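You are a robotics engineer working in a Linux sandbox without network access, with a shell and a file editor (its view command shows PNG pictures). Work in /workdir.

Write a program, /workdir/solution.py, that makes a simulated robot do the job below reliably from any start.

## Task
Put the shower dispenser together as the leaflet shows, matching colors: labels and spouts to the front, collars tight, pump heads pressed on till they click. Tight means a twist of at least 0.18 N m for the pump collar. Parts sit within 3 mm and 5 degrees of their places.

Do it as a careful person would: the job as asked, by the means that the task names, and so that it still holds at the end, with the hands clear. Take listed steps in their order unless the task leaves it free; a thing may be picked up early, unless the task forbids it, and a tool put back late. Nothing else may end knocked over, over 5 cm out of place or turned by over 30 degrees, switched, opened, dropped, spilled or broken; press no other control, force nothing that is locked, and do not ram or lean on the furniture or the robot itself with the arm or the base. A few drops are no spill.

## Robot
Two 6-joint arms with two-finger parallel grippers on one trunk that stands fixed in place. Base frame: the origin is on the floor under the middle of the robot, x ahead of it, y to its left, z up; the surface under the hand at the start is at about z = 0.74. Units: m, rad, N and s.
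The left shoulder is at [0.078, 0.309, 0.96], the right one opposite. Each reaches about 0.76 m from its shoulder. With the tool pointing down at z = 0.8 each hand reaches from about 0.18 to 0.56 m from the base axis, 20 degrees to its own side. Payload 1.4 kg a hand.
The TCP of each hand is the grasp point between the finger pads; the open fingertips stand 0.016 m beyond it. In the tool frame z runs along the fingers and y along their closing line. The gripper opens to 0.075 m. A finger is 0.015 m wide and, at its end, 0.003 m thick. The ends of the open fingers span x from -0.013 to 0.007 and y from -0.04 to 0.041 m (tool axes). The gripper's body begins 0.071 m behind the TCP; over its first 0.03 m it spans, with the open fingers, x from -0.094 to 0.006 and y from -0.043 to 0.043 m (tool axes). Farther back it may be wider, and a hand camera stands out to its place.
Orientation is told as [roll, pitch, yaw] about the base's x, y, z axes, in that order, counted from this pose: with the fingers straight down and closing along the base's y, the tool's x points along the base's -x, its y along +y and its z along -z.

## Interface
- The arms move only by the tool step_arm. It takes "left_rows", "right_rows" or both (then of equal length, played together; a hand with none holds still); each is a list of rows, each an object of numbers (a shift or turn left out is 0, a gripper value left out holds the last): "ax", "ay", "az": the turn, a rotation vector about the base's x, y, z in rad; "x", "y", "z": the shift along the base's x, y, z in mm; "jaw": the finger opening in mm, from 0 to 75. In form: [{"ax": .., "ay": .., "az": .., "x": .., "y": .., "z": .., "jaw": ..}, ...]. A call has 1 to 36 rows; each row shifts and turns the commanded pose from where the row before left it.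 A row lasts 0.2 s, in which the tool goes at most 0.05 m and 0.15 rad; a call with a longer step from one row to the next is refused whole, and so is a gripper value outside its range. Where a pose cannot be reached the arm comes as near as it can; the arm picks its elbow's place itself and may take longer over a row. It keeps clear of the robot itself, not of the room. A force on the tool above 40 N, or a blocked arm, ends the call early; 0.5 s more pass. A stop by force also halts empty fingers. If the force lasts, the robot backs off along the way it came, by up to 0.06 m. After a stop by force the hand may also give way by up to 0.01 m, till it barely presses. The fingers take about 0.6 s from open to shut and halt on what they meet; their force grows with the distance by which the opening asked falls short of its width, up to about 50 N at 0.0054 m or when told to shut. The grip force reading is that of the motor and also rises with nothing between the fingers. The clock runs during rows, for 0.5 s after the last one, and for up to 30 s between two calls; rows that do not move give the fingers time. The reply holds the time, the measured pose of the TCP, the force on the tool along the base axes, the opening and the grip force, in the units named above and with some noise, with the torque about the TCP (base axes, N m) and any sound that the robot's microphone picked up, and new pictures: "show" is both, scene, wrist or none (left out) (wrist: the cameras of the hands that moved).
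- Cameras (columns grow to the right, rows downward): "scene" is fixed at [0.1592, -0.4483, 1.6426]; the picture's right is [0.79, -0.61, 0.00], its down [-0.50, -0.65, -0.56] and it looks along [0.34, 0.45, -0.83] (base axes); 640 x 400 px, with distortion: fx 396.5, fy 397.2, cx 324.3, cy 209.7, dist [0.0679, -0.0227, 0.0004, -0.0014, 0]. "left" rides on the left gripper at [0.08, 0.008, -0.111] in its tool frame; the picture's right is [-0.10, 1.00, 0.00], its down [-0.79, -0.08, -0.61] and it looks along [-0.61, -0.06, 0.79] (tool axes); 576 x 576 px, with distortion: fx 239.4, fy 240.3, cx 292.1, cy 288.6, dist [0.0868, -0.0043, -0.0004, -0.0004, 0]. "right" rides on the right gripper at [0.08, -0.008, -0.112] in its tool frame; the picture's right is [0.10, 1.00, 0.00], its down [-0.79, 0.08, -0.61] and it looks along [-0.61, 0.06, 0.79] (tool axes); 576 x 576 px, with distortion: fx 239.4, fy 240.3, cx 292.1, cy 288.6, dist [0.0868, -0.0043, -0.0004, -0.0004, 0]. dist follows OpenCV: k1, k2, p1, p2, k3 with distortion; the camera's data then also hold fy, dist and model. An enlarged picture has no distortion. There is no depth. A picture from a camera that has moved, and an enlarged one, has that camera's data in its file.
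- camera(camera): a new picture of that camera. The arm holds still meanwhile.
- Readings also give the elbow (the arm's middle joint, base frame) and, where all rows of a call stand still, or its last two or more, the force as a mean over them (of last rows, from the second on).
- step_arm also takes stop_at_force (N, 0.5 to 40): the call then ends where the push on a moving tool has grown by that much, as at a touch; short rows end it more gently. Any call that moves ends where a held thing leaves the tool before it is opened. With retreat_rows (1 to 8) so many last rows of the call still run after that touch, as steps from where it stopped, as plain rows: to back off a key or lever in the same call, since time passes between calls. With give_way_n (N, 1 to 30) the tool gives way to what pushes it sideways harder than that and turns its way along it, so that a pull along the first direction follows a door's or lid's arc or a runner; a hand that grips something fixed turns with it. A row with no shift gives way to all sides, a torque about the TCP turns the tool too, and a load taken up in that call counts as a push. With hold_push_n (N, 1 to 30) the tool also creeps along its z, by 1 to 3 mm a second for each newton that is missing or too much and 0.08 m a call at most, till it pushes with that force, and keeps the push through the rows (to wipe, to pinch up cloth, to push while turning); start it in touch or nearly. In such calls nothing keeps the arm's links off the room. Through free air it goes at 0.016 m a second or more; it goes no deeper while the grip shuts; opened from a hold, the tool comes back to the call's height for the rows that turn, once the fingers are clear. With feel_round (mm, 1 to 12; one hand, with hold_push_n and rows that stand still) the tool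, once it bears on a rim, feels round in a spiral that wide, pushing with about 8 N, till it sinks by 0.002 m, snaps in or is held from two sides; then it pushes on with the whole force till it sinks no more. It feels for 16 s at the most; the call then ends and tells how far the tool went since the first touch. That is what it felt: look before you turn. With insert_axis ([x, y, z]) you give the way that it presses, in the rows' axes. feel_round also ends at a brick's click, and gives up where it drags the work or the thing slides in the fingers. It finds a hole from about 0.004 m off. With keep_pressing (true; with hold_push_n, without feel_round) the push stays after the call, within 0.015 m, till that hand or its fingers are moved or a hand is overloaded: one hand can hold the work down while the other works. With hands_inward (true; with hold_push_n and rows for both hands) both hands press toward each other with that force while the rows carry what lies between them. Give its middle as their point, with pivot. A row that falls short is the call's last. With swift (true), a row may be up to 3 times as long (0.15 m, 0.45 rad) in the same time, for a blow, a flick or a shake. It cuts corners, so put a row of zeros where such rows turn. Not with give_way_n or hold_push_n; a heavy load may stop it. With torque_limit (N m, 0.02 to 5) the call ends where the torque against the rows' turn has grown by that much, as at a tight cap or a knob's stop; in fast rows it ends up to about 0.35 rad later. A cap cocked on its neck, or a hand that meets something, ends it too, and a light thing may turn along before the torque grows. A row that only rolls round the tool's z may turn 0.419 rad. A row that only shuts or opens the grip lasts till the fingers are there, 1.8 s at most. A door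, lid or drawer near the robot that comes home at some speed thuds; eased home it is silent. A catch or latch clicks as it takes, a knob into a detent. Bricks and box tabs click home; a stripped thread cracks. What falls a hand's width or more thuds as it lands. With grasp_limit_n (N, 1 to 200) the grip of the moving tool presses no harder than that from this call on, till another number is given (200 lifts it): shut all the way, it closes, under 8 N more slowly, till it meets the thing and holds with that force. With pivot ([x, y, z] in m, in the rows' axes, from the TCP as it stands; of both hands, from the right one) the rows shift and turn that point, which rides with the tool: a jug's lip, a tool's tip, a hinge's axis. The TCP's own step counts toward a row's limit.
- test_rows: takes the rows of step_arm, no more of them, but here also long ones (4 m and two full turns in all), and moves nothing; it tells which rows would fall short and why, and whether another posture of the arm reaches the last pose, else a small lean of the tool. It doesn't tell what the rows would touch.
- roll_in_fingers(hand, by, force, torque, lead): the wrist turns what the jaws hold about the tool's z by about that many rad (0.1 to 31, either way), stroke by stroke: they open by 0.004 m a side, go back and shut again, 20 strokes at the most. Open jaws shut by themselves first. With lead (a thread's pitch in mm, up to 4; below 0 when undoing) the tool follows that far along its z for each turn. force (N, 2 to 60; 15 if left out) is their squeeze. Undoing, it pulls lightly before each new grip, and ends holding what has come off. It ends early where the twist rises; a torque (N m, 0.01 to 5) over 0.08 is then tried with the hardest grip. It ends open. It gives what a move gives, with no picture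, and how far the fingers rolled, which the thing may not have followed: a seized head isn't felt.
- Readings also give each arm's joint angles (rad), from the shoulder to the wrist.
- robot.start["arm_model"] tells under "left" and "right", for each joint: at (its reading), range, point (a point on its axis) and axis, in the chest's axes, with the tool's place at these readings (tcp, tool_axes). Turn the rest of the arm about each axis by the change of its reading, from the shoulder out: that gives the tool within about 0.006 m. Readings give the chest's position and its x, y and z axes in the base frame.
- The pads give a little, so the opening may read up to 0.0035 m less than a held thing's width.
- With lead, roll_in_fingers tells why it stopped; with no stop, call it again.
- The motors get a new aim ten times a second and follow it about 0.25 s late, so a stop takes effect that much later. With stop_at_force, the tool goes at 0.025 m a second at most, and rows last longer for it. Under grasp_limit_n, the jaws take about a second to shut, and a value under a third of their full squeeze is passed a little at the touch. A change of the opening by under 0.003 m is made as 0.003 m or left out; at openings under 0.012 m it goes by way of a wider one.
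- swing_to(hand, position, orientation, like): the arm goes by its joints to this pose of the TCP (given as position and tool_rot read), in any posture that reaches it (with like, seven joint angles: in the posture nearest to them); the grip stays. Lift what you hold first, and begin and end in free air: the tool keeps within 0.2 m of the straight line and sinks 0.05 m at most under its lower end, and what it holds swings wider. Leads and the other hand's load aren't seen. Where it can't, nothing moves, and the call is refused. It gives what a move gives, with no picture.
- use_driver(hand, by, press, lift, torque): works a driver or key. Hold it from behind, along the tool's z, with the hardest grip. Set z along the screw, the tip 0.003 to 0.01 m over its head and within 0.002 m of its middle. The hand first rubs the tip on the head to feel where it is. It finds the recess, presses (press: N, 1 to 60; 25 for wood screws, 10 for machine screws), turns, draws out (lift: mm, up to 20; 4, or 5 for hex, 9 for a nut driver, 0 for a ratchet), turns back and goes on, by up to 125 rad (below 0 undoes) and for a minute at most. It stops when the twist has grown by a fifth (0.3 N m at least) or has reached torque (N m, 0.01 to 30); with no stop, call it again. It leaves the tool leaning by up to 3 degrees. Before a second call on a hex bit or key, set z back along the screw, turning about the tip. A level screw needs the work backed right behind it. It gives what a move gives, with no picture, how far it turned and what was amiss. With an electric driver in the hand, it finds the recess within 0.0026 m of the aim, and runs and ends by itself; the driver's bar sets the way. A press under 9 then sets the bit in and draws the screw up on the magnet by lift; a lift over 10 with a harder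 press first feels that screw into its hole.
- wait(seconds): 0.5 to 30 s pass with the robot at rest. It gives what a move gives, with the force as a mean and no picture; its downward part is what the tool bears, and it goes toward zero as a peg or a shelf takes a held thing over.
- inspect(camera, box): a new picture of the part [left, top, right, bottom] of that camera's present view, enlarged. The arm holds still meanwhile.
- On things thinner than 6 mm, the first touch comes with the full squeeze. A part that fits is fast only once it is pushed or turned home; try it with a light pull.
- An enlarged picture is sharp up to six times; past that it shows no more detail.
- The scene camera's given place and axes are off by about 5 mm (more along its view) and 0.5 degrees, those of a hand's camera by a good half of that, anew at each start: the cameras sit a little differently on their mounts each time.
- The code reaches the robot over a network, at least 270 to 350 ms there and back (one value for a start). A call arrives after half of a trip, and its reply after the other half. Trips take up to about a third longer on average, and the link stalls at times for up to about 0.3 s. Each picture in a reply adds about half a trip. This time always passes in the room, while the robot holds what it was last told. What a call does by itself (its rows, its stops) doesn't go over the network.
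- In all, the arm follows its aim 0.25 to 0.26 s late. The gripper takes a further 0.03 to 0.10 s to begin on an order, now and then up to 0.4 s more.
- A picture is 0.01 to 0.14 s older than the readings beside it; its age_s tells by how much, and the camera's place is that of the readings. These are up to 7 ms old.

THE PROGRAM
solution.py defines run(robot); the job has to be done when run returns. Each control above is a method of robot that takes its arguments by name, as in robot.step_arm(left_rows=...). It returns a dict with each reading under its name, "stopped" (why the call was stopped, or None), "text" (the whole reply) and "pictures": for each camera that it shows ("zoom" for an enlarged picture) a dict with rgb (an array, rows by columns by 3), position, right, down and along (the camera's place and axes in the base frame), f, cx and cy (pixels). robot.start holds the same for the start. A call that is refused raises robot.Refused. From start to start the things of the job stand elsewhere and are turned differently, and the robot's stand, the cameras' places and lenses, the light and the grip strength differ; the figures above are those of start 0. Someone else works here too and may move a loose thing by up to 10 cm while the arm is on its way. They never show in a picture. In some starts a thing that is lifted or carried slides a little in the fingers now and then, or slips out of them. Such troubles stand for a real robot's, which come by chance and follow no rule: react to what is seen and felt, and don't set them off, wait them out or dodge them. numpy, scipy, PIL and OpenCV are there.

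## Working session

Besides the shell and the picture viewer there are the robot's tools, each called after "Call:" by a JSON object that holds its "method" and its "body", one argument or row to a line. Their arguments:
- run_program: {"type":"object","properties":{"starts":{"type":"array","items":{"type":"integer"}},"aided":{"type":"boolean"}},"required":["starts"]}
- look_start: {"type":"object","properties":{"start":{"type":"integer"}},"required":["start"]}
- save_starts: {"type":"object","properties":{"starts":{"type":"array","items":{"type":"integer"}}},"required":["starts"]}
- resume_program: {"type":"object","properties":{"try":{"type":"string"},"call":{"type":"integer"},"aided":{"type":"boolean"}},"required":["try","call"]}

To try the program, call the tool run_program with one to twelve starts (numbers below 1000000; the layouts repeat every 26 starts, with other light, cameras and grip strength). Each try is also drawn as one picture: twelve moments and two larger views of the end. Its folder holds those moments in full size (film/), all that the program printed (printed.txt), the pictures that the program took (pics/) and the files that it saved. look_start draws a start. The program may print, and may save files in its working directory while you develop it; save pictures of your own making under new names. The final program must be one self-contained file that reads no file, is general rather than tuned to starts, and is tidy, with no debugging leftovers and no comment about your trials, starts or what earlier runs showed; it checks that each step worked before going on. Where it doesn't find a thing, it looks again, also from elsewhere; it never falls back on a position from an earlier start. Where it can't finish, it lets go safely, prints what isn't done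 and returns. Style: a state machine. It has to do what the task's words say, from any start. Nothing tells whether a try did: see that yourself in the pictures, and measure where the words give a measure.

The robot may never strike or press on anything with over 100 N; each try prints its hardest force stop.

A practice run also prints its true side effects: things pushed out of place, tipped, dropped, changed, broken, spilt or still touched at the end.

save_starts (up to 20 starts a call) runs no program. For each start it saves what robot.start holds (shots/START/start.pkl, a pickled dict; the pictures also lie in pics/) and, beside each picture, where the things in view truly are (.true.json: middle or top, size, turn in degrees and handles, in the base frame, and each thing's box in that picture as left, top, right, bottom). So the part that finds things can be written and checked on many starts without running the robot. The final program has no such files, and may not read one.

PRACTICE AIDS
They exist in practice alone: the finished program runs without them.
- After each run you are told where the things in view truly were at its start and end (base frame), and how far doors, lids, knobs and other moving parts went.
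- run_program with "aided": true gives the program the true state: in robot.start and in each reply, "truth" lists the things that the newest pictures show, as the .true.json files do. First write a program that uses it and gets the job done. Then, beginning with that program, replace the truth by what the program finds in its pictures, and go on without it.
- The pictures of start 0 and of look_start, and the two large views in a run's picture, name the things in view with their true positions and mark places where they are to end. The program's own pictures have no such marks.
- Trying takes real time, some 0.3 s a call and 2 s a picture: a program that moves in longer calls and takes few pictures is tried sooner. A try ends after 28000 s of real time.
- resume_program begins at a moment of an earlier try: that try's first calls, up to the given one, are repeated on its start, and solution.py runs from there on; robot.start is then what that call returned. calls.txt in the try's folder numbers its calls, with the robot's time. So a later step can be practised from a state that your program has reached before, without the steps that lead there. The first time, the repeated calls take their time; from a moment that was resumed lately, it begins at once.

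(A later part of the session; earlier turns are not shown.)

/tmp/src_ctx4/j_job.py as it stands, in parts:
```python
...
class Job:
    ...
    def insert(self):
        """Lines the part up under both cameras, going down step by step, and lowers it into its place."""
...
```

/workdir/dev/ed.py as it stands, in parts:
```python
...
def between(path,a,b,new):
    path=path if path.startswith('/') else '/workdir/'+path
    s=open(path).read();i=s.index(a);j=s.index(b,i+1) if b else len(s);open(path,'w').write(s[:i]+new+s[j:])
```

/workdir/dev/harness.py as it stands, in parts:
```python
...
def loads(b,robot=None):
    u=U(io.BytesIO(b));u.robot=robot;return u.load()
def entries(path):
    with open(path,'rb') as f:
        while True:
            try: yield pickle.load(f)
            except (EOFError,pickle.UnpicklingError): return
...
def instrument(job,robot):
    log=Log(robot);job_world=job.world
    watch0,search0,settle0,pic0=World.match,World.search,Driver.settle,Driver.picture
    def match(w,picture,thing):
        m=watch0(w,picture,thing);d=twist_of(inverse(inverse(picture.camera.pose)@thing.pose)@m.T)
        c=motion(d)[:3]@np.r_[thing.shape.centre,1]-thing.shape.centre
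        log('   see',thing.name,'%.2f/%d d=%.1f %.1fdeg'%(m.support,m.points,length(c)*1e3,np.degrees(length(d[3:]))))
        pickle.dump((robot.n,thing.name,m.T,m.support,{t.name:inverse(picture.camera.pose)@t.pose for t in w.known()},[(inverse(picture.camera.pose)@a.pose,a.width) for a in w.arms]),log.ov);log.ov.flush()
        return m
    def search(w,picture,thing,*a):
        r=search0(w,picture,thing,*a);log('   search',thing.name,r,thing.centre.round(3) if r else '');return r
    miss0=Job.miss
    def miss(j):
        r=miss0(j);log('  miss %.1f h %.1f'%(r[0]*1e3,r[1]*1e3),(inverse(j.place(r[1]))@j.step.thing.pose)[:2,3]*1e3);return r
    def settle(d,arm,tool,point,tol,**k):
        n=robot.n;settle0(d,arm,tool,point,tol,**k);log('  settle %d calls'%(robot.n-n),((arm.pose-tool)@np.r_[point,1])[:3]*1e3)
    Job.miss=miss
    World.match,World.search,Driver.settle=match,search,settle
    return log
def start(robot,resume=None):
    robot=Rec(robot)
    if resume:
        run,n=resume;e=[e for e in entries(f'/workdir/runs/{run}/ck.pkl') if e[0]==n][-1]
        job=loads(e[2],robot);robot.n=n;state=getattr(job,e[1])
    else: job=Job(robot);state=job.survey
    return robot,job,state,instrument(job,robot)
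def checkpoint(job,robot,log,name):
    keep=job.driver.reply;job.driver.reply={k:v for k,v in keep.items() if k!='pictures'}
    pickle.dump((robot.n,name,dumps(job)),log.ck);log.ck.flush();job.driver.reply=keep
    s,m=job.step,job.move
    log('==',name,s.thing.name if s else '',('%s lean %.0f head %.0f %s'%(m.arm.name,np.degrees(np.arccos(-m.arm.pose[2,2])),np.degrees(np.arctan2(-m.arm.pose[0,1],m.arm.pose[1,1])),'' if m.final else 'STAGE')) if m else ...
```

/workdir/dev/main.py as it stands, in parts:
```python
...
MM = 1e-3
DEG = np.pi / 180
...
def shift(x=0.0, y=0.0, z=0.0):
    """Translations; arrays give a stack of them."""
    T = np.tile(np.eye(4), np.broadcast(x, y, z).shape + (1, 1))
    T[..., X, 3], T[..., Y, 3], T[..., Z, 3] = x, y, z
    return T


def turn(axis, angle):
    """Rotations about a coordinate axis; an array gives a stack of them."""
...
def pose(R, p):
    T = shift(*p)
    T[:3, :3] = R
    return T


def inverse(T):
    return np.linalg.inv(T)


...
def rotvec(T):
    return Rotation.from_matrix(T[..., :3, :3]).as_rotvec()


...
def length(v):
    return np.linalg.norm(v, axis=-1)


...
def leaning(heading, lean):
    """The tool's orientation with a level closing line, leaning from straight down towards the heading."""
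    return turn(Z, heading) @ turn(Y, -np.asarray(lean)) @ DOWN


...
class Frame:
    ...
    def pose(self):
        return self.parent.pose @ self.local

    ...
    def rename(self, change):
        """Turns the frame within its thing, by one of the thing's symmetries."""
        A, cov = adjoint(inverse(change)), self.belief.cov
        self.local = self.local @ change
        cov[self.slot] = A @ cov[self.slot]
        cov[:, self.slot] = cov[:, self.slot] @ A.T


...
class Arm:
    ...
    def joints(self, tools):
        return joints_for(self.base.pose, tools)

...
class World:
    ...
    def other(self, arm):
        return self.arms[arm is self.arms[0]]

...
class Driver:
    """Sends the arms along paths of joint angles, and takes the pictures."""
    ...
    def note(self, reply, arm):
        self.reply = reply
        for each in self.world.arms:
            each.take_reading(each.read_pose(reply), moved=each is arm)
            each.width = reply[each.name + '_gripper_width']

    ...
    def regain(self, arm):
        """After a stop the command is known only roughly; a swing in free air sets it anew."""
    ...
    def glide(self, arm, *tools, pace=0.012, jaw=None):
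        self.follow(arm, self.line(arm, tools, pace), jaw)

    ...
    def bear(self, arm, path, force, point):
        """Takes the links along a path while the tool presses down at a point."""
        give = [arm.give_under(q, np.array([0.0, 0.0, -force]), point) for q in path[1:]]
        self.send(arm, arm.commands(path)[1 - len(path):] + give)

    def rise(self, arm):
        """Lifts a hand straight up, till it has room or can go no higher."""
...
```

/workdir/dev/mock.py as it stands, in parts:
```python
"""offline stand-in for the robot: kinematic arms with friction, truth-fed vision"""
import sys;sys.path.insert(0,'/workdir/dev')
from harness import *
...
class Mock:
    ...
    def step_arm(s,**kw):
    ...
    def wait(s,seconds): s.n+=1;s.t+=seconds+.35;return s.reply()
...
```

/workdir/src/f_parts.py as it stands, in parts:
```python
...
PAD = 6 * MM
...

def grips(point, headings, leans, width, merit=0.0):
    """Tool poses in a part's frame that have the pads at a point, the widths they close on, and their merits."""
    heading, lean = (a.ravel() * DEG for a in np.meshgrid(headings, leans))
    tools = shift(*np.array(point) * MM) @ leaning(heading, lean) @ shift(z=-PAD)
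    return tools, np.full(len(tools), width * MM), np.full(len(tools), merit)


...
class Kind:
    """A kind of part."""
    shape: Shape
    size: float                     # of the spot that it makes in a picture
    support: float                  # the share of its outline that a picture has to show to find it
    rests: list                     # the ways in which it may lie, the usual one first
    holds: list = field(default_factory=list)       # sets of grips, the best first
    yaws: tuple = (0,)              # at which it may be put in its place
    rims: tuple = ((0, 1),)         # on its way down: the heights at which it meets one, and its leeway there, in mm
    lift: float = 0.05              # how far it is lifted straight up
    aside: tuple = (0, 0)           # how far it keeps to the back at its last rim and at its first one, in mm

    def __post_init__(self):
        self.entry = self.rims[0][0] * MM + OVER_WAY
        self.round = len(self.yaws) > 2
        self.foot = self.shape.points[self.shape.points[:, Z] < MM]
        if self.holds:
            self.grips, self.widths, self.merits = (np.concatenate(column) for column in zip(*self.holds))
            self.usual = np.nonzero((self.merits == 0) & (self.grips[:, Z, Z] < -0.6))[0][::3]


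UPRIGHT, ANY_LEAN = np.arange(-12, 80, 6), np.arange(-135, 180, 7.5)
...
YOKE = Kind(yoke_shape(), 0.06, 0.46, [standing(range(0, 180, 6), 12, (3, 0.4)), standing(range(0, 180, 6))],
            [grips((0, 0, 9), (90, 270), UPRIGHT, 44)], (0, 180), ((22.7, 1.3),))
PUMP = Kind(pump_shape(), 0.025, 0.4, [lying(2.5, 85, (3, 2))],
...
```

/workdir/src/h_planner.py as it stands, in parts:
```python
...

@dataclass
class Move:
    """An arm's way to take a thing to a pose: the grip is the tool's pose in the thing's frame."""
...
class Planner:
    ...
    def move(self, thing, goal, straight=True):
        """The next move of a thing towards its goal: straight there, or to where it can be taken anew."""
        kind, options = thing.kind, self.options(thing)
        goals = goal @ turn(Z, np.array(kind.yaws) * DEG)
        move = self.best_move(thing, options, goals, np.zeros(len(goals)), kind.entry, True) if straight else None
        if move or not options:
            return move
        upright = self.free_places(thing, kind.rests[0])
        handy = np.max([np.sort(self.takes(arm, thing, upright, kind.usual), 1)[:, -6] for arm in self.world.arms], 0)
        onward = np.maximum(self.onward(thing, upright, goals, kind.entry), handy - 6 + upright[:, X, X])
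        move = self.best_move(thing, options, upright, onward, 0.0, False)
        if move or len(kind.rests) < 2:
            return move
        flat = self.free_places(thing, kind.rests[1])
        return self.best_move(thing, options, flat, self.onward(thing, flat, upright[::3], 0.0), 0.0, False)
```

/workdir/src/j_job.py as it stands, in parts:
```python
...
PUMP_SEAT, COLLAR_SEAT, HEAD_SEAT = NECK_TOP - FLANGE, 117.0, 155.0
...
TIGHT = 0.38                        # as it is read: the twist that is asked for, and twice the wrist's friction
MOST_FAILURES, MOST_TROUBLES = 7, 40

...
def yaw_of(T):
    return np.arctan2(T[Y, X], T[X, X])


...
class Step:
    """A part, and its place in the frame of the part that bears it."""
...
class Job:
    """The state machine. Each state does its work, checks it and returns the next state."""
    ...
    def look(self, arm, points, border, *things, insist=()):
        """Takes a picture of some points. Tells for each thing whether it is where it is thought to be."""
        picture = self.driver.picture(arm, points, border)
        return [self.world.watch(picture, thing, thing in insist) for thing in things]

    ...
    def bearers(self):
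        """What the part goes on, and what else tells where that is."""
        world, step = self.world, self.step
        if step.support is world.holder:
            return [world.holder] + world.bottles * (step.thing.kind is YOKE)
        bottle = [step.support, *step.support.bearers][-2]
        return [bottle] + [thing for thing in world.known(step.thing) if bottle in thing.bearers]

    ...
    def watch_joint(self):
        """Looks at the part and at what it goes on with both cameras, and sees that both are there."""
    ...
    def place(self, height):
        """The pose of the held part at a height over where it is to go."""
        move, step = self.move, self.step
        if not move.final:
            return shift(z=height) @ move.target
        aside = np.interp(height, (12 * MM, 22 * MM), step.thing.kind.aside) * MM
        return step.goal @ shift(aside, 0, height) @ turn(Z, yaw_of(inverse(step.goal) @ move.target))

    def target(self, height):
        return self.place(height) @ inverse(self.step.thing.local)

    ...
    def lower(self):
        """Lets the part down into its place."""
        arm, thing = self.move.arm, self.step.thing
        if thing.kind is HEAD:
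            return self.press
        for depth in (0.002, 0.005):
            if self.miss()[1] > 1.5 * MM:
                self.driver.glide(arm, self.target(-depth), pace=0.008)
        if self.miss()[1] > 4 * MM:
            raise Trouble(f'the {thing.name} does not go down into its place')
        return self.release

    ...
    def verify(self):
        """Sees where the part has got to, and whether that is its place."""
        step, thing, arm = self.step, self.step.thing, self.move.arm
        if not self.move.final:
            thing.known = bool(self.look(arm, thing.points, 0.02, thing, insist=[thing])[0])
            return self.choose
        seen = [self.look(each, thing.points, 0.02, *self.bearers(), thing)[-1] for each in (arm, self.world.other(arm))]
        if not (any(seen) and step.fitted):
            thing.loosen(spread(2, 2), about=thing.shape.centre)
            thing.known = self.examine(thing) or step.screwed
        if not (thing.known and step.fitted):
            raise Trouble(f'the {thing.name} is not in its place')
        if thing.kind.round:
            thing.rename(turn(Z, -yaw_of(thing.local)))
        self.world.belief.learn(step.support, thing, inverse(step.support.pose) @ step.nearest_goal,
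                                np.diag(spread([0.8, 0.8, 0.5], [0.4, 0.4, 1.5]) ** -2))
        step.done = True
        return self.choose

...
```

```bash
cd /workdir && python3 - <<'E'
import sys;sys.path.insert(0,'/workdir/dev');from ed import *
f='src/f_parts.py';j='src/j_job.py';h='src/h_planner.py'
between(f,'def grips(','@dataclass\nclass Rest','''def grips(point, headings, leans, width, merit=0.0, slant=0.0):
    """Tool poses in a part's frame that have the pads at a point, the widths they close on, and their merits."""
    heading, lean = (a.ravel() * DEG for a in np.meshgrid(headings, leans))
    tools = shift(*np.array(point) * MM) @ turn(Y, slant * DEG) @ leaning(heading, lean) @ shift(z=-PAD)
    return tools, np.full(len(tools), width * MM), np.full(len(tools), merit)


''')
sub(f,'''            [grips((0, 0, 9), (90, 270), UPRIGHT, 44)], (0, 180), ((22.7, 1.3),))''','''            [grips((0, y, 8 - abs(slant) / 4), (90, 270), np.arange(-48, 60, 6), 44, -abs(y) / 300 - (slant / 12) ** 2, slant)
             for y in (0, -34, 34) for slant in (0, -7, 7, -14, 14, -17, 17)], (0, 180), ((22.7, 1.3),), drop=0.008)''')
sub(f,'''    aside: tuple = (0, 0) ''','''    drop: float = 0.0               # how far over its place it may be let go
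    aside: tuple = (0, 0) ''')
sub(h,'''        goals = goal @ turn(Z, np.array(kind.yaws) * DEG)
''','''        goals = goal @ shift(z=kind.drop) @ turn(Z, np.array(kind.yaws) * DEG)
''')
sub(j,"        if self.miss()[1] > 4 * MM:\n","        if self.miss()[1] > 4 * MM + thing.kind.drop:\n")
sub(j,'''            thing.known = bool(self.look(arm, thing.points, 0.02, thing, insist=[thing])[0])
''','''            thing.known = bool(self.look(arm, thing.points, 0.02, thing, insist=[thing])[0])
            step.failures += 1
''')
sub(j,'MOST_FAILURES, MOST_TROUBLES = 7, 40','MOST_FAILURES, MOST_TROUBLES = 9, 40')
H='dev/harness.py'
between(H,'    miss0=Job.miss','    Job.miss=miss','''    miss0=Job.miss
    def miss(j):
        r=miss0(j);l='  miss %.1f h %.1f %s'%(r[0]*1e3,r[1]*1e3,(inverse(j.place(r[1]))@j.step.thing.pose)[:2,3]*1e3)
        if l!=getattr(log,'lastmiss',0): log(l)
        log.lastmiss=l;return r
    def settle(d,arm,tool,point,tol,**k):
        n=robot.n;settle0(d,arm,tool,point,tol,**k);log('  settle %d calls'%(robot.n-n),((arm.pose-tool)@np.r_[point,1])[:3]*1e3)
    follow0=Driver.follow
    def follow(d,arm,path,jaw=None,pause=0):
        q=arm.q;follow0(d,arm,path,jaw,pause)
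        if pause: log('  nudge',np.degrees(path[-1]-q),'err',np.degrees(arm.q-path[-1]),'lead',np.degrees(arm.command-arm.link))
    Driver.follow=follow
''')
open('/workdir/dev/harness.py','a').write('''KEYS={'holder':'holder','trough':'trough','yoke':'yoke','teal bottle':'shampoo','purple bottle':'conditioner','orange bottle':'body wash','teal head':'teal pump','purple head':'purple pump','orange head':'orange pump','pump':'dip tube','collar':'collar'}
def truth_of(robot,thing):
    key=KEYS.get(thing.name) or KEYS.get(thing.name.split()[0]);c=[t for t in robot.last.get('truth',[]) if key in t['name']]
    t=min(c,key=lambda t:length(np.array(t['centre'])-thing.centre)) if c else None
    return t and (t['centre'],t['yaw'],t['tilt'])
def status(job,robot,log,arm,tag):
    r=robot.last;h=arm.name;extra=[l for l in r['text'].split('\\n') if not l.startswith(('left','right','chest','time_s'))]
    log(tag,'z %.1f'%(arm.pose[2,3]*1e3),'lead',np.degrees(arm.command-arm.link),'F',r.get(h+'_mean force') or r[h+'_contact_force'],'T',r[h+'_torque'],'w %.1f g %.0f'%(arm.width*1e3,r[h+'_grasp_force']),truth_of(robot,job.step.thing),r['stopped'],extra,{k:v for k,v in r.items() if not k.startswith(('left','right','chest','time_s','text','pictures','truth','stopped','real','cpu'))})
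def loop(robot,job,state,log,most=40,stop=None):
    while state:
        checkpoint(job,robot,log,state.__name__);name=state.__name__
        if stop and stop(job,state): break
        try:
            state=state()
            if name=='verify' and job.step.done:
                s=job.step;D=inverse(s.nearest_goal)@s.thing.pose;log('DONE',s.thing.name,(D[:3,3]*1e3).round(1),np.degrees(rotvec(D)).round(1),truth_of(robot,s.thing))
        except (Trouble,robot.Refused) as t:
            print(robot.n,name,str(t)[:150]);log('TROUBLE',t);state=job.recover
            if job.troubles>=most: break
''')
E
./build.sh; cat > solution.py <<'E'
import sys,os;sys.path.insert(0,'/workdir/dev')
from harness import *
def press(job):
    robot,log=job.driver.robot,LOG[0];d,arm,th=job.driver,job.move.arm,job.step.thing
    job.watch_joint();job.miss();status(job,robot,log,arm,'P0')
    for f in (2,4,6,8):
        d.bear(arm,np.array([arm.q,arm.joints(job.target(job.miss()[1]-.001))]),f,th.centre);job.miss();status(job,robot,log,arm,f'P {f}')
    checkpoint(job,robot,log,'press')
    for f in (12,18,25):
        r=robot.step_arm(**{arm.name+'_rows':[{}]*15},hold_push_n=f,insert_axis=[0,0,-1]);d.note(r,arm);job.miss();status(job,robot,log,arm,f'H {f}')
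        job.look(job.world.other(arm),th.points,.03,*job.bearers(),th)
        if 'click' in r['text']: break
    r=robot.wait(seconds=1);d.note(r,arm);status(job,robot,log,arm,'wait')
    arm.adrift=True;d.planner.room=lambda *a:[1]
    d.regain(arm);status(job,robot,log,arm,'swing');job.miss()
    d.glide(arm,arm.pose);status(job,robot,log,arm,'glide');job.miss()
    del d.planner.room
    return job.release
LOG=[]
def run(robot):
    robot,old,state,log=start(robot,('013_start30',164));LOG.append(log)
    job=Job.__new__(Job);job.__dict__.update(old.__dict__,origin=None,rims=[],turns=None,misses=0,setbacks=0,troubles=0)
    w=job.world;p=w.pumps[1];p.rename(turn(Z,-yaw_of(p.local)))
    job.stages=[[Step(w.heads[1],p,shift(z=(HEAD_SEAT-PUMP_SEAT)*MM))]];Job.press=press
    for a in w.arms: job.driver.rise(a)
    loop(robot,job,job.choose,log,2,lambda j,s:s.__name__=='review')
E
python3 - <<'E'
import sys;sys.path.insert(0,'/workdir/dev')
from harness import *
print([(e[0],e[1]) for e in entries('/workdir/runs/013_start30/ck.pkl')][-8:])
e=[e for e in entries('/workdir/runs/013_start30/ck.pkl') if e[0]==164][-1];j=loads(e[2]);print(j.__dict__.keys(),[(t.name,t.parent) for t in j.world.things if isinstance(t.parent,Thing)],j.world.collars[1].local[:3,3],j.world.pumps[1].local)
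E
python3 dev/mock.py 0 1
```

```text
[(75, 'insert'), (95, 'lower'), (100, 'release'), (102, 'verify'), (164, 'choose'), (199, 'choose'), (199, 'approach'), (203, 'grasp')]
dict_keys(['world', 'planner', 'driver', 'stages', 'step', 'move', 'prev_ok']) [('purple bottle', <main.Thing object at 0x7f241638d400>), ('pump 1', <main.Thing object at 0x7f241635a350>), ('pump 2', <main.Thing object at 0x7f2416355250>), ('pump 3', <main.Thing object at 0x7f241635a350>), ('collar 2', <main.Thing object at 0x7f2416355250>)] [-0.    0.    0.12] [[ 0.77 -0.64  0.   -0.  ]
 [ 0.64  0.77 -0.   -0.  ]
 [ 0.    0.    1.    0.02]
 [ 0.    0.    0.    1.  ]]
The dispenser is together.
0 [ 0.55 -0.02] placed 14  t=1218 cpu=67 pics=250 trR34 boL14* boL30* boR38 boR15* boL52* boL84* boR44 boL22* boL45 yoL55 puR60 puR54 puR47 coR0* coR48 coR41 coL40 heR40 heL0* heL47 heR46 {('left', 'yoke'): (-6, 471), ('left', 'collar 1'): (-2, 426), ('left', 'teal bottle'): (-3, 471), ('right', 'pump 3'): (-9, 512), ('right', 'collar 2'): (-3, 482), ('right', 'collar 3'): (-16, 563), ('right', 'yoke'): (-5, 561), ('right', 'orange bottle'): (-9, 563)}  [9, 14, 9]
```

```bash
cd /workdir && sed -i 's/    for a in w.arms: job.driver.rise(a)/    job.driver.set_jaw(w.arms[0],.044,grasp_limit_n=200)\n    for a in w.arms: job.driver.rise(a)/' solution.py
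```

```text
(no output)
```

Call:
{"method": "resume_program", "body": {
  "try": "013_start30",
  "call": 164,
  "aided": true
}}

```text
start 30: the program crashed; ended at 315 s after 33 calls; force stops 0; side effects: sd head purple is still touched; picture: runs/014_start30/film.png
truly, at the start (base frame, m): square shampoo bottle middle [0.495, 0.406, 0.812], turned -115.0 degrees; dip tube pump middle [0.608, -0.13, 0.831], turned -90.0 degrees; square conditioner bottle middle [0.622, 0.363, 0.812], turned -117.0 degrees; dip tube pump middle [0.608, -0.18, 0.831], turned -90.0 degrees; square body wash bottle middle [0.596, 0.253, 0.812], turned -86.0 degrees; dip tube pump middle [0.608, -0.23, 0.831], turned -90.0 degrees; bamboo neck yoke middle [0.403, -0.175, 0.763], turned -90.0 degrees; long drip trough middle [0.42, 0.106, 0.755], turned 106.0 degrees; pump collar middle [0.503, -0.11, 0.757], turned -90.0 degrees; teal pump head middle [0.382, 0.396, 0.759], turned -75.0 degrees; pump collar middle [0.503, -0.175, 0.757], turned -90.0 degrees; purple pump head middle [0.389, 0.256, 0.759], turned 24.0 degrees; pump collar middle [0.503, -0.24, 0.757], turned -90.0 degrees; orange pump head middle [0.381, 0.325, 0.759], turned -90.0 degrees; dispenser board middle [0.498, 0.08, 0.803], turned -90.0 degrees; bamboo dispenser holder middle [0.543, 0.08, 0.766], turned -90.0 degrees
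truly, at the end (base frame, m): square shampoo bottle middle [0.495, 0.406, 0.812], turned -115.0 degrees; dip tube pump middle [0.608, -0.13, 0.831], turned -90.0 degrees; square conditioner bottle middle [0.569, 0.08, 0.821], turned -90.0 degrees; dip tube pump middle [0.57, 0.08, 0.849], turned -49.0 degrees; square body wash bottle middle [0.596, 0.253, 0.812], turned -86.0 degrees; dip tube pump middle [0.608, -0.23, 0.831], turned -90.0 degrees; bamboo neck yoke middle [0.403, -0.175, 0.763], turned -90.0 degrees; long drip trough middle [0.42, 0.106, 0.755], turned 106.0 degrees; pump collar middle [0.503, -0.11, 0.757], turned -90.0 degrees; teal pump head middle [0.382, 0.396, 0.759], turned -75.0 degrees; pump collar middle [0.571, 0.079, 0.882], turned -81.0 degrees; purple pump head middle [0.545, 0.085, 0.933], turned -90.0 degrees; pump collar middle [0.503, -0.24, 0.757], turned -90.0 degrees; orange pump head middle [0.381, 0.325, 0.759], turned -90.0 degrees; bamboo dispenser holder middle [0.543, 0.08, 0.766], turned -90.0 degrees; dispenser board middle [0.498, 0.08, 0.803], turned -90.0 degrees
Traceback (most recent call last):
  File "solution.py", line 27, in run
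    loop(robot,job,job.choose,log,2,lambda j,s:s.__name__=='review')
    ~~~~^^^^^^^^^^^^^^^^^^^^^^^^^^^^^^^^^^^^^^^^^^^^^^^^^^^^^^^^^^^^
  File "/workdir/dev/harness.py", line 83, in loop
    state=state()
  File "solution.py", line 5, in press
    job.watch_joint();job.miss();status(job,robot,log,arm,'P0')
                                 ~~~~~~^^^^^^^^^^^^^^^^^^^^^^^^
  File "/workdir/dev/harness.py", line 77, in status
    log(tag,'z %.1f'%(arm.pose[2,3]*1e3),'lead',np.degrees(arm.command-arm.link),'F',r.get(h+'_mean force') or r[h+'_contact_force'],'T',r[h+'_torque'],'w %.1f g %.0f'%(arm.width*1e3,r[h+'_grasp_force']),truth_of(robot,job.step.thing),r['stopped'],extra,{k:v for k,v in r.items() if not k.startswith(('left','right','chest','time_s','text','pictures','truth','stopped','real','cpu'))})
                                                                                                               ~^^^^^^^^^^^^^^^^^^^^
KeyError: 'left_contact_force'
```

```bash
cd /workdir && ls && ls runs && cat solution.py && cat dev/harness.py && cat runs/014_start30/log.txt | tail -80
```

```text
E006.pkl
armdata.pkl
build.sh
cams006.pkl
dev
err007.pkl
err007b.pkl
errD.pkl
kin0.py
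mont.py
ov.py
pics
rack006.pkl
runs
shots
solution.py
src
start0
t.py
t2.py
t3.py
t4.py
t5.py
t6.py
t7.py
t8.py
v
002_start0
003_start7
004_start7
005_start7
006_start7
007_start10
007_start2
007_start4
007_start7
008_start7
009_start111
009_start137
009_start33
009_start59
009_start7
009_start85
011_start26
011_start27
011_start28
011_start29
011_start30
011_start31
011_start32
011_start34
011_start35
011_start36
011_start37
011_start38
012_start36
013_start30
013_start33
013_start36
014_start30
import sys,os;sys.path.insert(0,'/workdir/dev')
from harness import *
def press(job):
    robot,log=job.driver.robot,LOG[0];d,arm,th=job.driver,job.move.arm,job.step.thing
    job.watch_joint();job.miss();status(job,robot,log,arm,'P0')
    for f in (2,4,6,8):
        d.bear(arm,np.array([arm.q,arm.joints(job.target(job.miss()[1]-.001))]),f,th.centre);job.miss();status(job,robot,log,arm,f'P {f}')
    checkpoint(job,robot,log,'press')
    for f in (12,18,25):
        r=robot.step_arm(**{arm.name+'_rows':[{}]*15},hold_push_n=f,insert_axis=[0,0,-1]);d.note(r,arm);job.miss();status(job,robot,log,arm,f'H {f}')
        job.look(job.world.other(arm),th.points,.03,*job.bearers(),th)
        if 'click' in r['text']: break
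    r=robot.wait(seconds=1);d.note(r,arm);status(job,robot,log,arm,'wait')
    arm.adrift=True;d.planner.room=lambda *a:[1]
    d.regain(arm);status(job,robot,log,arm,'swing');job.miss()
    d.glide(arm,arm.pose);status(job,robot,log,arm,'glide');job.miss()
    del d.planner.room
    return job.release
LOG=[]
def run(robot):
    robot,old,state,log=start(robot,('013_start30',164));LOG.append(log)
    job=Job.__new__(Job);job.__dict__.update(old.__dict__,origin=None,rims=[],turns=None,misses=0,setbacks=0,troubles=0)
    w=job.world;p=w.pumps[1];p.rename(turn(Z,-yaw_of(p.local)))
    job.stages=[[Step(w.heads[1],p,shift(z=(HEAD_SEAT-PUMP_SEAT)*MM))]];Job.press=press
    job.driver.set_jaw(w.arms[0],.044,grasp_limit_n=200)
    for a in w.arms: job.driver.rise(a)
    loop(robot,job,job.choose,log,2,lambda j,s:s.__name__=='review')
"""development wrapper: recording, checkpoints, logging"""
import sys,os,pickle,time,io,traceback
sys.path.insert(0,'/workdir/dev')
import main as M
from main import *
from rec import Rec
np.set_printoptions(precision=2,suppress=True,linewidth=200)
SHARED={k:v for k,v in vars(M).items() if isinstance(v,Kind)}
SHARED.update({k+'.shape':v.shape for k,v in list(SHARED.items())})
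class P(pickle.Pickler):
    def persistent_id(s,o):
        if isinstance(o,Rec) or type(o).__name__=='Mock': return 'robot'
        if isinstance(o,(Kind,Shape)):
            for k,v in SHARED.items():
                if v is o: return k
class U(pickle.Unpickler):
    robot=None
    def persistent_load(s,k): return s.robot if k=='robot' else SHARED[k]
def dumps(o):
    f=io.BytesIO();P(f).dump(o);return f.getvalue()
def loads(b,robot=None):
    u=U(io.BytesIO(b));u.robot=robot;return u.load()
def entries(path):
    with open(path,'rb') as f:
        while True:
            try: yield pickle.load(f)
            except (EOFError,pickle.UnpicklingError): return
class Log:
    def __init__(s,robot): s.robot=robot;s.f=open('log.txt','w');s.ck=open('ck.pkl','wb');s.ov=open('ov.pkl','wb');s.t=0
    def __call__(s,*a):
        s.t=s.robot.last.get('time_s',s.t);print('%d %.0f'%(s.robot.n,s.t),*a,file=s.f,flush=True)
def instrument(job,robot):
    log=Log(robot);job_world=job.world
    watch0,search0,settle0,pic0=World.match,World.search,Driver.settle,Driver.picture
    def match(w,picture,thing):
        m=watch0(w,picture,thing);d=twist_of(inverse(inverse(picture.camera.pose)@thing.pose)@m.T)
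        c=motion(d)[:3]@np.r_[thing.shape.centre,1]-thing.shape.centre
        log('   see',thing.name,'%.2f/%d d=%.1f %.1fdeg'%(m.support,m.points,length(c)*1e3,np.degrees(length(d[3:]))))
        pickle.dump((robot.n,thing.name,m.T,m.support,{t.name:inverse(picture.camera.pose)@t.pose for t in w.known()},[(inverse(picture.camera.pose)@a.pose,a.width) for a in w.arms]),log.ov);log.ov.flush()
        return m
    def search(w,picture,thing,*a):
        r=search0(w,picture,thing,*a);log('   search',thing.name,r,thing.centre.round(3) if r else '');return r
    miss0=Job.miss
    def miss(j):
        r=miss0(j);l='  miss %.1f h %.1f %s'%(r[0]*1e3,r[1]*1e3,(inverse(j.place(r[1]))@j.step.thing.pose)[:2,3]*1e3)
        if l!=getattr(log,'lastmiss',0): log(l)
        log.lastmiss=l;return r
    def settle(d,arm,tool,point,tol,**k):
        n=robot.n;settle0(d,arm,tool,point,tol,**k);log('  settle %d calls'%(robot.n-n),((arm.pose-tool)@np.r_[point,1])[:3]*1e3)
    follow0=Driver.follow
    def follow(d,arm,path,jaw=None,pause=0):
        q=arm.q;follow0(d,arm,path,jaw,pause)
        if pause: log('  nudge',np.degrees(path[-1]-q),'err',np.degrees(arm.q-path[-1]),'lead',np.degrees(arm.command-arm.link))
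    Driver.follow=follow
    Job.miss=miss
    World.match,World.search,Driver.settle=match,search,settle
    return log
def start(robot,resume=None):
    robot=Rec(robot)
    if resume:
        run,n=resume;e=[e for e in entries(f'/workdir/runs/{run}/ck.pkl') if e[0]==n][-1]
        job=loads(e[2],robot);robot.n=n;state=getattr(job,e[1])
    else: job=Job(robot);state=job.survey
    return robot,job,state,instrument(job,robot)
def checkpoint(job,robot,log,name):
    keep=job.driver.reply;job.driver.reply={k:v for k,v in keep.items() if k!='pictures'}
    pickle.dump((robot.n,name,dumps(job)),log.ck);log.ck.flush();job.driver.reply=keep
    s,m=job.step,job.move
    log('==',name,s.thing.name if s else '',('%s lean %.0f head %.0f %s'%(m.arm.name,np.degrees(np.arccos(-m.arm.pose[2,2])),np.degrees(np.arctan2(-m.arm.pose[0,1],m.arm.pose[1,1])),'' if m.final else 'STAGE')) if m else '','cpu %.0f'%time.process_time())
KEYS={'holder':'holder','trough':'trough','yoke':'yoke','teal bottle':'shampoo','purple bottle':'conditioner','orange bottle':'body wash','teal head':'teal pump','purple head':'purple pump','orange head':'orange pump','pump':'dip tube','collar':'collar'}
def truth_of(robot,thing):
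    key=KEYS.get(thing.name) or KEYS.get(thing.name.split()[0]);c=[t for t in robot.last.get('truth',[]) if key in t['name']]
    t=min(c,key=lambda t:length(np.array(t['centre'])-thing.centre)) if c else None
    return t and (t['centre'],t['yaw'],t['tilt'])
def status(job,robot,log,arm,tag):
    r=robot.last;h=arm.name;extra=[l for l in r['text'].split('\n') if not l.startswith(('left','right','chest','time_s'))]
    log(tag,'z %.1f'%(arm.pose[2,3]*1e3),'lead',np.degrees(arm.command-arm.link),'F',r.get(h+'_mean force') or r[h+'_contact_force'],'T',r[h+'_torque'],'w %.1f g %.0f'%(arm.width*1e3,r[h+'_grasp_force']),truth_of(robot,job.step.thing),r['stopped'],extra,{k:v for k,v in r.items() if not k.startswith(('left','right','chest','time_s','text','pictures','truth','stopped','real','cpu'))})
def loop(robot,job,state,log,most=40,stop=None):
    while state:
        checkpoint(job,robot,log,state.__name__);name=state.__name__
        if stop and stop(job,state): break
        try:
            state=state()
            if name=='verify' and job.step.done:
                s=job.step;D=inverse(s.nearest_goal)@s.thing.pose;log('DONE',s.thing.name,(D[:3,3]*1e3).round(1),np.degrees(rotvec(D)).round(1),truth_of(robot,s.thing))
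        except (Trouble,robot.Refused) as t:
            print(robot.n,name,str(t)[:150]);log('TROUBLE',t);state=job.recover
            if job.troubles>=most: break
179 293    see pump 2 0.76/141 d=3.5 0.4deg
179 293    see collar 2 0.52/249 d=0.8 0.2deg
179 293    see purple head 0.06/268 d=0.2 0.1deg
179 293    see purple head 0.59/231 d=10.8 2.8deg
179 293   miss 1.7 h 17.1 [-1.22  1.22]
181 293    see purple head 0.41/372 d=2.5 0.9deg
181 293    see purple head 0.46/373 d=2.7 3.1deg
181 293    see purple bottle 0.74/99 d=4.1 0.7deg
181 293    see pump 2 0.72/120 d=1.2 0.3deg
181 293    see collar 2 0.70/274 d=1.6 0.2deg
182 293    see purple bottle 0.01/55 d=0.8 0.1deg
182 293    see purple bottle 0.01/61 d=3.3 0.2deg
182 293    see pump 2 0.21/119 d=0.1 0.0deg
182 293    see collar 2 0.10/243 d=2.4 0.4deg
182 293    see purple head 0.51/271 d=1.4 0.6deg
182 293    see purple head 0.55/268 d=3.3 1.4deg
182 293   miss 5.4 h 14.0 [-1.93 -5.02]
183 300   nudge [ 0.    0.    0.    0.    1.45 -0.4 ] err [-0.    0.    0.59  0.09  0.17  0.23] lead [-0.11  0.46 -0.89  0.25  0.61 -0.8 ]
183 300   miss 2.6 h 10.2 [-2.39  1.1 ]
184 301   nudge [ 0.    0.   -0.66  0.    0.    0.  ] err [-0.    0.09  0.45  0.09 -0.1   0.04] lead [-0.05  0.13 -1.34  0.04  0.41 -0.38]
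185 301    see purple head 0.40/384 d=0.5 0.4deg
185 301    see purple head 0.47/378 d=0.8 3.3deg
185 301    see purple bottle 0.84/103 d=1.0 0.2deg
185 301    see pump 2 0.70/98 d=0.4 0.1deg
185 301    see collar 2 0.62/316 d=0.3 0.4deg
186 301    see purple bottle 0.00/59 d=0.3 0.0deg
186 301    see purple bottle 0.05/95 d=8.3 1.1deg
186 301    see pump 2 0.21/110 d=0.6 0.1deg
186 301    see collar 2 0.10/249 d=2.6 0.3deg
186 301    see purple head 0.48/265 d=0.8 0.5deg
186 301    see purple head 0.55/264 d=2.8 1.6deg
186 301   miss 2.6 h 10.2 [-2.41  1.09]
187 304   nudge [ 0.    0.   -0.66  0.    0.    0.  ] err [ 0.    0.06  0.52  0.26 -0.    0.  ] lead [-0.03  0.09 -1.07 -0.11  0.16 -0.19]
187 304   miss 3.3 h 10.1 [-2.97  1.32]
188 306   nudge [ 0.   0.  -0.8  0.   0.   0. ] err [ 0.    0.13 -0.06  0.42 -0.    0.  ] lead [-0.01 -0.1  -1.02 -0.48  0.08 -0.09]
188 306   miss 1.8 h 13.3 [-1.65  0.75]
189 307   nudge [ 0.    0.    0.   -0.42  0.    0.  ] err [-0.3  -0.18  0.43 -0.26 -0.    0.  ] lead [ 0.3   0.12 -0.72 -0.34  0.04 -0.05]
190 307    see purple head 0.40/385 d=0.2 0.2deg
190 307    see purple head 0.45/375 d=0.5 3.1deg
190 307    see purple bottle 0.73/102 d=2.0 0.3deg
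190 307    see pump 2 0.69/112 d=0.7 0.3deg
190 307    see collar 2 0.66/308 d=0.5 0.2deg
191 307    see purple bottle 0.00/48 d=0.5 0.1deg
191 307    see purple bottle 0.01/59 d=3.0 0.2deg
191 307    see pump 2 0.22/122 d=0.3 0.0deg
191 307    see collar 2 0.09/241 d=1.5 0.2deg
191 307    see purple head 0.51/261 d=0.7 0.1deg
191 307    see purple head 0.53/257 d=3.6 0.7deg
191 307   miss 0.3 h 13.0 [-0.11 -0.25]
191 307 == enter purple head left lean 35 head -31  cpu 4
192 310   nudge [0.   0.96 0.   0.   0.   0.  ] err [-0.   -0.66  0.51 -0.   -0.   -0.  ] lead [ 0.15  1.57 -0.8   0.    0.02  0.19]
192 310   miss 2.3 h 7.0 [-2.19  0.57]
193 312   nudge [ 0.    0.83  0.   -0.69  0.    0.  ] err [-0.01 -0.68  0.01 -0.18 -0.    0.45] lead [ 0.07  2.24 -0.3  -0.45  0.01 -0.36]
193 312   miss 1.6 h 7.1 [ 0.93 -1.23]
194 312    see purple head 0.40/384 d=0.1 0.1deg
194 312    see purple head 0.46/378 d=0.4 3.0deg
194 312    see purple bottle 0.68/103 d=1.7 0.3deg
194 312    see pump 2 0.58/89 d=0.6 0.3deg
194 312    see collar 2 0.28/324 d=0.2 0.0deg
195 312    see purple bottle 0.01/74 d=0.4 0.0deg
195 312    see purple bottle 0.05/139 d=10.8 0.6deg
195 312    see pump 2 0.13/96 d=2.5 0.4deg
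195 312    see collar 2 0.07/275 d=1.0 0.2deg
195 312    see purple head 0.45/263 d=1.7 0.3deg
195 312    see purple head 0.48/259 d=2.8 1.1deg
195 312   miss 0.6 h 6.3 [-0.12 -0.61]
195 312 == lower purple head left lean 34 head -31  cpu 4
195 312 == press purple head left lean 34 head -31  cpu 4
196 312    see purple head 0.41/393 d=0.1 0.1deg
196 312    see purple head 0.46/381 d=0.5 3.2deg
196 312    see purple bottle 0.68/105 d=0.2 0.1deg
196 312    see pump 2 0.61/92 d=0.2 0.3deg
196 312    see collar 2 0.29/324 d=0.2 0.1deg
197 312    see purple bottle 0.01/68 d=0.1 0.0deg
197 312    see purple bottle 0.04/121 d=9.5 0.9deg
197 312    see pump 2 0.09/96 d=0.5 0.1deg
197 312    see collar 2 0.06/265 d=0.9 0.1deg
197 312    see purple head 0.45/263 d=0.4 0.1deg
197 312    see purple head 0.50/259 d=2.3 1.1deg
197 312   miss 0.7 h 6.4 [-0.38 -0.51]
```

```bash
cd /workdir && wc -l src/*.py && cat src/i_driver.py
```

```text
   150 src/a_geometry.py
   159 src/b_shapes.py
   246 src/c_vision.py
   111 src/d_belief.py
   116 src/e_arm.py
   113 src/f_parts.py
   177 src/g_world.py
   258 src/h_planner.py
   154 src/i_driver.py
   561 src/j_job.py
  2045 total
# ------------------------------------------------------------------------------------------- moving and looking

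ROW_KEYS = ('x', 'y', 'z', 'ax', 'ay', 'az')
MOST_ROWS, ROW_SHIFT, ROW_TURN = 36, 0.049, 0.147
SCATTER = np.array([0.15, 0.3, 0.3, 0.25, 0.22, 0.2]) * DEG
JOINT_SETS = np.arange(64)[:, None] >> np.arange(6) & 1


class Trouble(Exception):
    """Something did not go as planned; the job takes stock and tries again."""


class Driver:
    """Sends the arms along paths of joint angles, and takes the pictures."""

    def __init__(self, robot, world, planner):
        self.robot, self.world, self.planner = robot, world, planner
        self.reply = robot.start

    def note(self, reply, arm):
        self.reply = reply
        for each in self.world.arms:
            each.take_reading(each.read_pose(reply), moved=each is arm)
            each.width = reply[each.name + '_gripper_width']

    def send(self, arm, commands, jaw=None, **options):
        """Plays joint commands as rows."""
        corners = np.vstack([arm.command, np.clip(commands, LOWEST, HIGHEST)])
        tools = chain(arm.mount, corners)[:, -1]
        parts = np.ceil(np.maximum(*(size / most for size, most in zip(steps_of(tools), (ROW_SHIFT, ROW_TURN)))) * 1.05)
        path = resample(corners, np.maximum(parts, 1))
        while len(path) > 1:
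            part, path = path[:MOST_ROWS + 1], path[MOST_ROWS:]
            tools = chain(arm.mount, part)[:, -1]
            steps = np.c_[np.diff(tools[:, :3, 3], axis=0) / MM, rotvec(tools[1:] @ inverse(tools[:-1]))]
            rows = [dict(zip(ROW_KEYS, step)) for step in steps.tolist()]
            if jaw is not None:
                rows[0]['jaw'], arm.jaw = float(jaw / MM), jaw
            reply = self.robot.step_arm(**{arm.name + '_rows': rows}, **options)
            arm.command = part[-1]
            if reply['stopped']:
                arm.command, arm.adrift = joints_for(arm.mount, arm.read_pose(reply)), True
            self.note(reply, arm)
            if reply['stopped']:
                raise Trouble(f"the {arm.name} arm was stopped: {reply['stopped']}")

    def follow(self, arm, path, jaw=None, pause=0):
        """Takes the links along a path that starts where they are, and gives them some rows to come to rest."""
        commands = arm.commands(path)
        self.send(arm, np.vstack([commands] + [commands[-1]] * pause), jaw)

    def travel(self, arm, goal, jaw=None):
        """Goes to some joint angles, slower where there is little room. Tells whether there was a free way."""
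        self.regain(arm)
        corners = self.planner.route(arm, goal)
        if corners is None:
            return False
        q = resample(corners, np.abs(np.diff(corners, axis=0)).max(1) / 0.04 + 0.01)
        pace = 0.35 + 0.55 * ramp(self.planner.room(arm, q), 0.01, 0.05)
        pace[[0, -1]] = 0.15
        shifts, turns = steps_of(arm.tools(q))
        path = resample(q, np.maximum(shifts / ROW_SHIFT, turns / ROW_TURN) * 2 / (pace[1:] + pace[:-1]) + 1e-3)
        self.follow(arm, path, jaw)
        arm.learn_friction(path)
        return True

    def regain(self, arm):
        """After a stop the command is known only roughly; a swing in free air sets it anew."""
        if arm.adrift and self.planner.room(arm, arm.q[None])[0] > 0.015:
            arm.command = np.clip(arm.link, LOWEST, HIGHEST)
            T = chain(arm.mount, arm.command)[-1]
            angles = Rotation.from_matrix((T @ inverse(DOWN))[:3, :3]).as_euler('xyz')
            self.note(self.robot.swing_to(hand=arm.name, position=T[:3, 3].tolist(), orientation=angles.tolist()), arm)
            arm.adrift = False

    def line(self, arm, tools, pace=0.012):
        """The path along straight lines through some tool poses, with so many metres to a row."""
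        path, T = [arm.q], arm.pose
        for goal in tools:
            step = twist_of(inverse(T) @ goal)
            rows = int(max(length(step[:3]), 0.2 * length(step[3:])) / pace) + 1
            path += [arm.joints(T @ motion(step * k / rows)) for k in range(1, rows + 1)]
            T = goal
        if arm.margin(np.array(path[1:])).min() < -1.5 * DEG:
            raise Trouble(f'out of the reach of the {arm.name} arm')

    def glide(self, arm, *tools, pace=0.012, jaw=None):
        self.follow(arm, self.line(arm, tools, pace), jaw)

    def nudge(self, arm, tool, points, upright=0.25):
        """A small move that takes points of the tool's frame to where a pose has them; their height counts less.
        Each joint that moves stops a little beside its aim, so it uses as few of them as will do."""
        twists, here = joint_twists(arm.frames), apply(arm.pose, points)
        weights = np.array([1, 1, upright]) / len(points) ** 0.5
        shifts = (twists[:3].T[:, None] + np.cross(twists[3:].T[:, None], here)) * weights
        J = np.vstack([shifts.reshape(6, -1).T, 0.04 * twists[3:], np.diag(0.012 + 0.04 * length(shifts.reshape(6, -1)))])
        wanted = np.r_[((apply(tool, points) - here) * weights).ravel(), 0.04 * rotvec(tool @ inverse(arm.pose)), [0] * 6]
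        steps = np.linalg.pinv(J * JOINT_SETS[:, None]) @ wanted
        cost = length(steps @ J.T - wanted) ** 2 + JOINT_SETS @ (SCATTER * length(J.T)) ** 2
        step = steps[1 + np.argmin(cost[1:])]
        path = np.linspace(arm.q, arm.q + step, 2 + int(np.abs(step).max() / DEG))
        self.follow(arm, path, pause=2)

    def settle(self, arm, tool, point, tolerance):
        """Brings the tool to a pose, till a point of the tool's frame is there."""
        for k in range(5):
            miss = (arm.pose - tool) @ np.r_[point, 1]
            if max(length(miss[:2]), 0.6 * abs(miss[Z])) < tolerance * (1 + 0.1 * k):
                break
            if length(miss) > 0.007:
                self.glide(arm, tool)
            else:
                self.nudge(arm, tool, np.array([point]), 0.6)

    def bear(self, arm, path, force, point):
        """Takes the links along a path while the tool presses down at a point."""
        give = [arm.give_under(q, np.array([0.0, 0.0, -force]), point) for q in path[1:]]
        self.send(arm, arm.commands(path)[1 - len(path):] + give)

    def rise(self, arm):
        """Lifts a hand straight up, till it has room or can go no higher."""
        q = arm.joints(shift(z=np.arange(0, 0.15, 0.01)) @ arm.pose)
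        roomy = self.planner.gaps(*self.planner.body(arm, q)).min(-1) > 0.018
        enough = roomy[:-1] | (arm.margin(q[1:]) < -DEG)
        top = np.argmax(np.r_[enough, True])
        if top:
            self.follow(arm, np.vstack([arm.q, q[1:top + 1]]))

    def set_jaw(self, arm, jaw, **options):
        self.send(arm, arm.command[None], jaw, **options)

    def picture(self, arm, points=None, border=0.0):
        """A picture from a hand's camera, enlarged to some points with a border round them."""
        if points is None:
            raw = self.robot.camera(camera=arm.name)['pictures'][arm.name]
        else:
            P = apply(inverse(arm.camera.pose), points)
            uv = np.clip(arm.lens.project(P), 0, arm.lens.size)
            pixels = 4 + border * arm.lens.f[0] / max(np.median(P[:, Z]), 0.05)
            half = np.clip(np.ptp(uv, axis=0).max() / 2 + pixels, 48, arm.lens.size.min() / 2)
            middle = np.clip((uv.min(0) + uv.max(0)) / 2, half, arm.lens.size - half)
            box = np.r_[middle - half, middle + half].round().astype(int).tolist()
            raw = self.robot.inspect(camera=arm.name, box=box)['pictures']['zoom']
        picture = Picture(raw, arm.camera)
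        arm.take_reading(picture.read @ inverse(arm.eye))
        return picture


def steps_of(tools):
    """How far a tool shifts and turns from pose to pose."""
    return length(np.diff(tools[:, :3, 3], axis=0)), length(rotvec(tools[1:] @ inverse(tools[:-1])))
```

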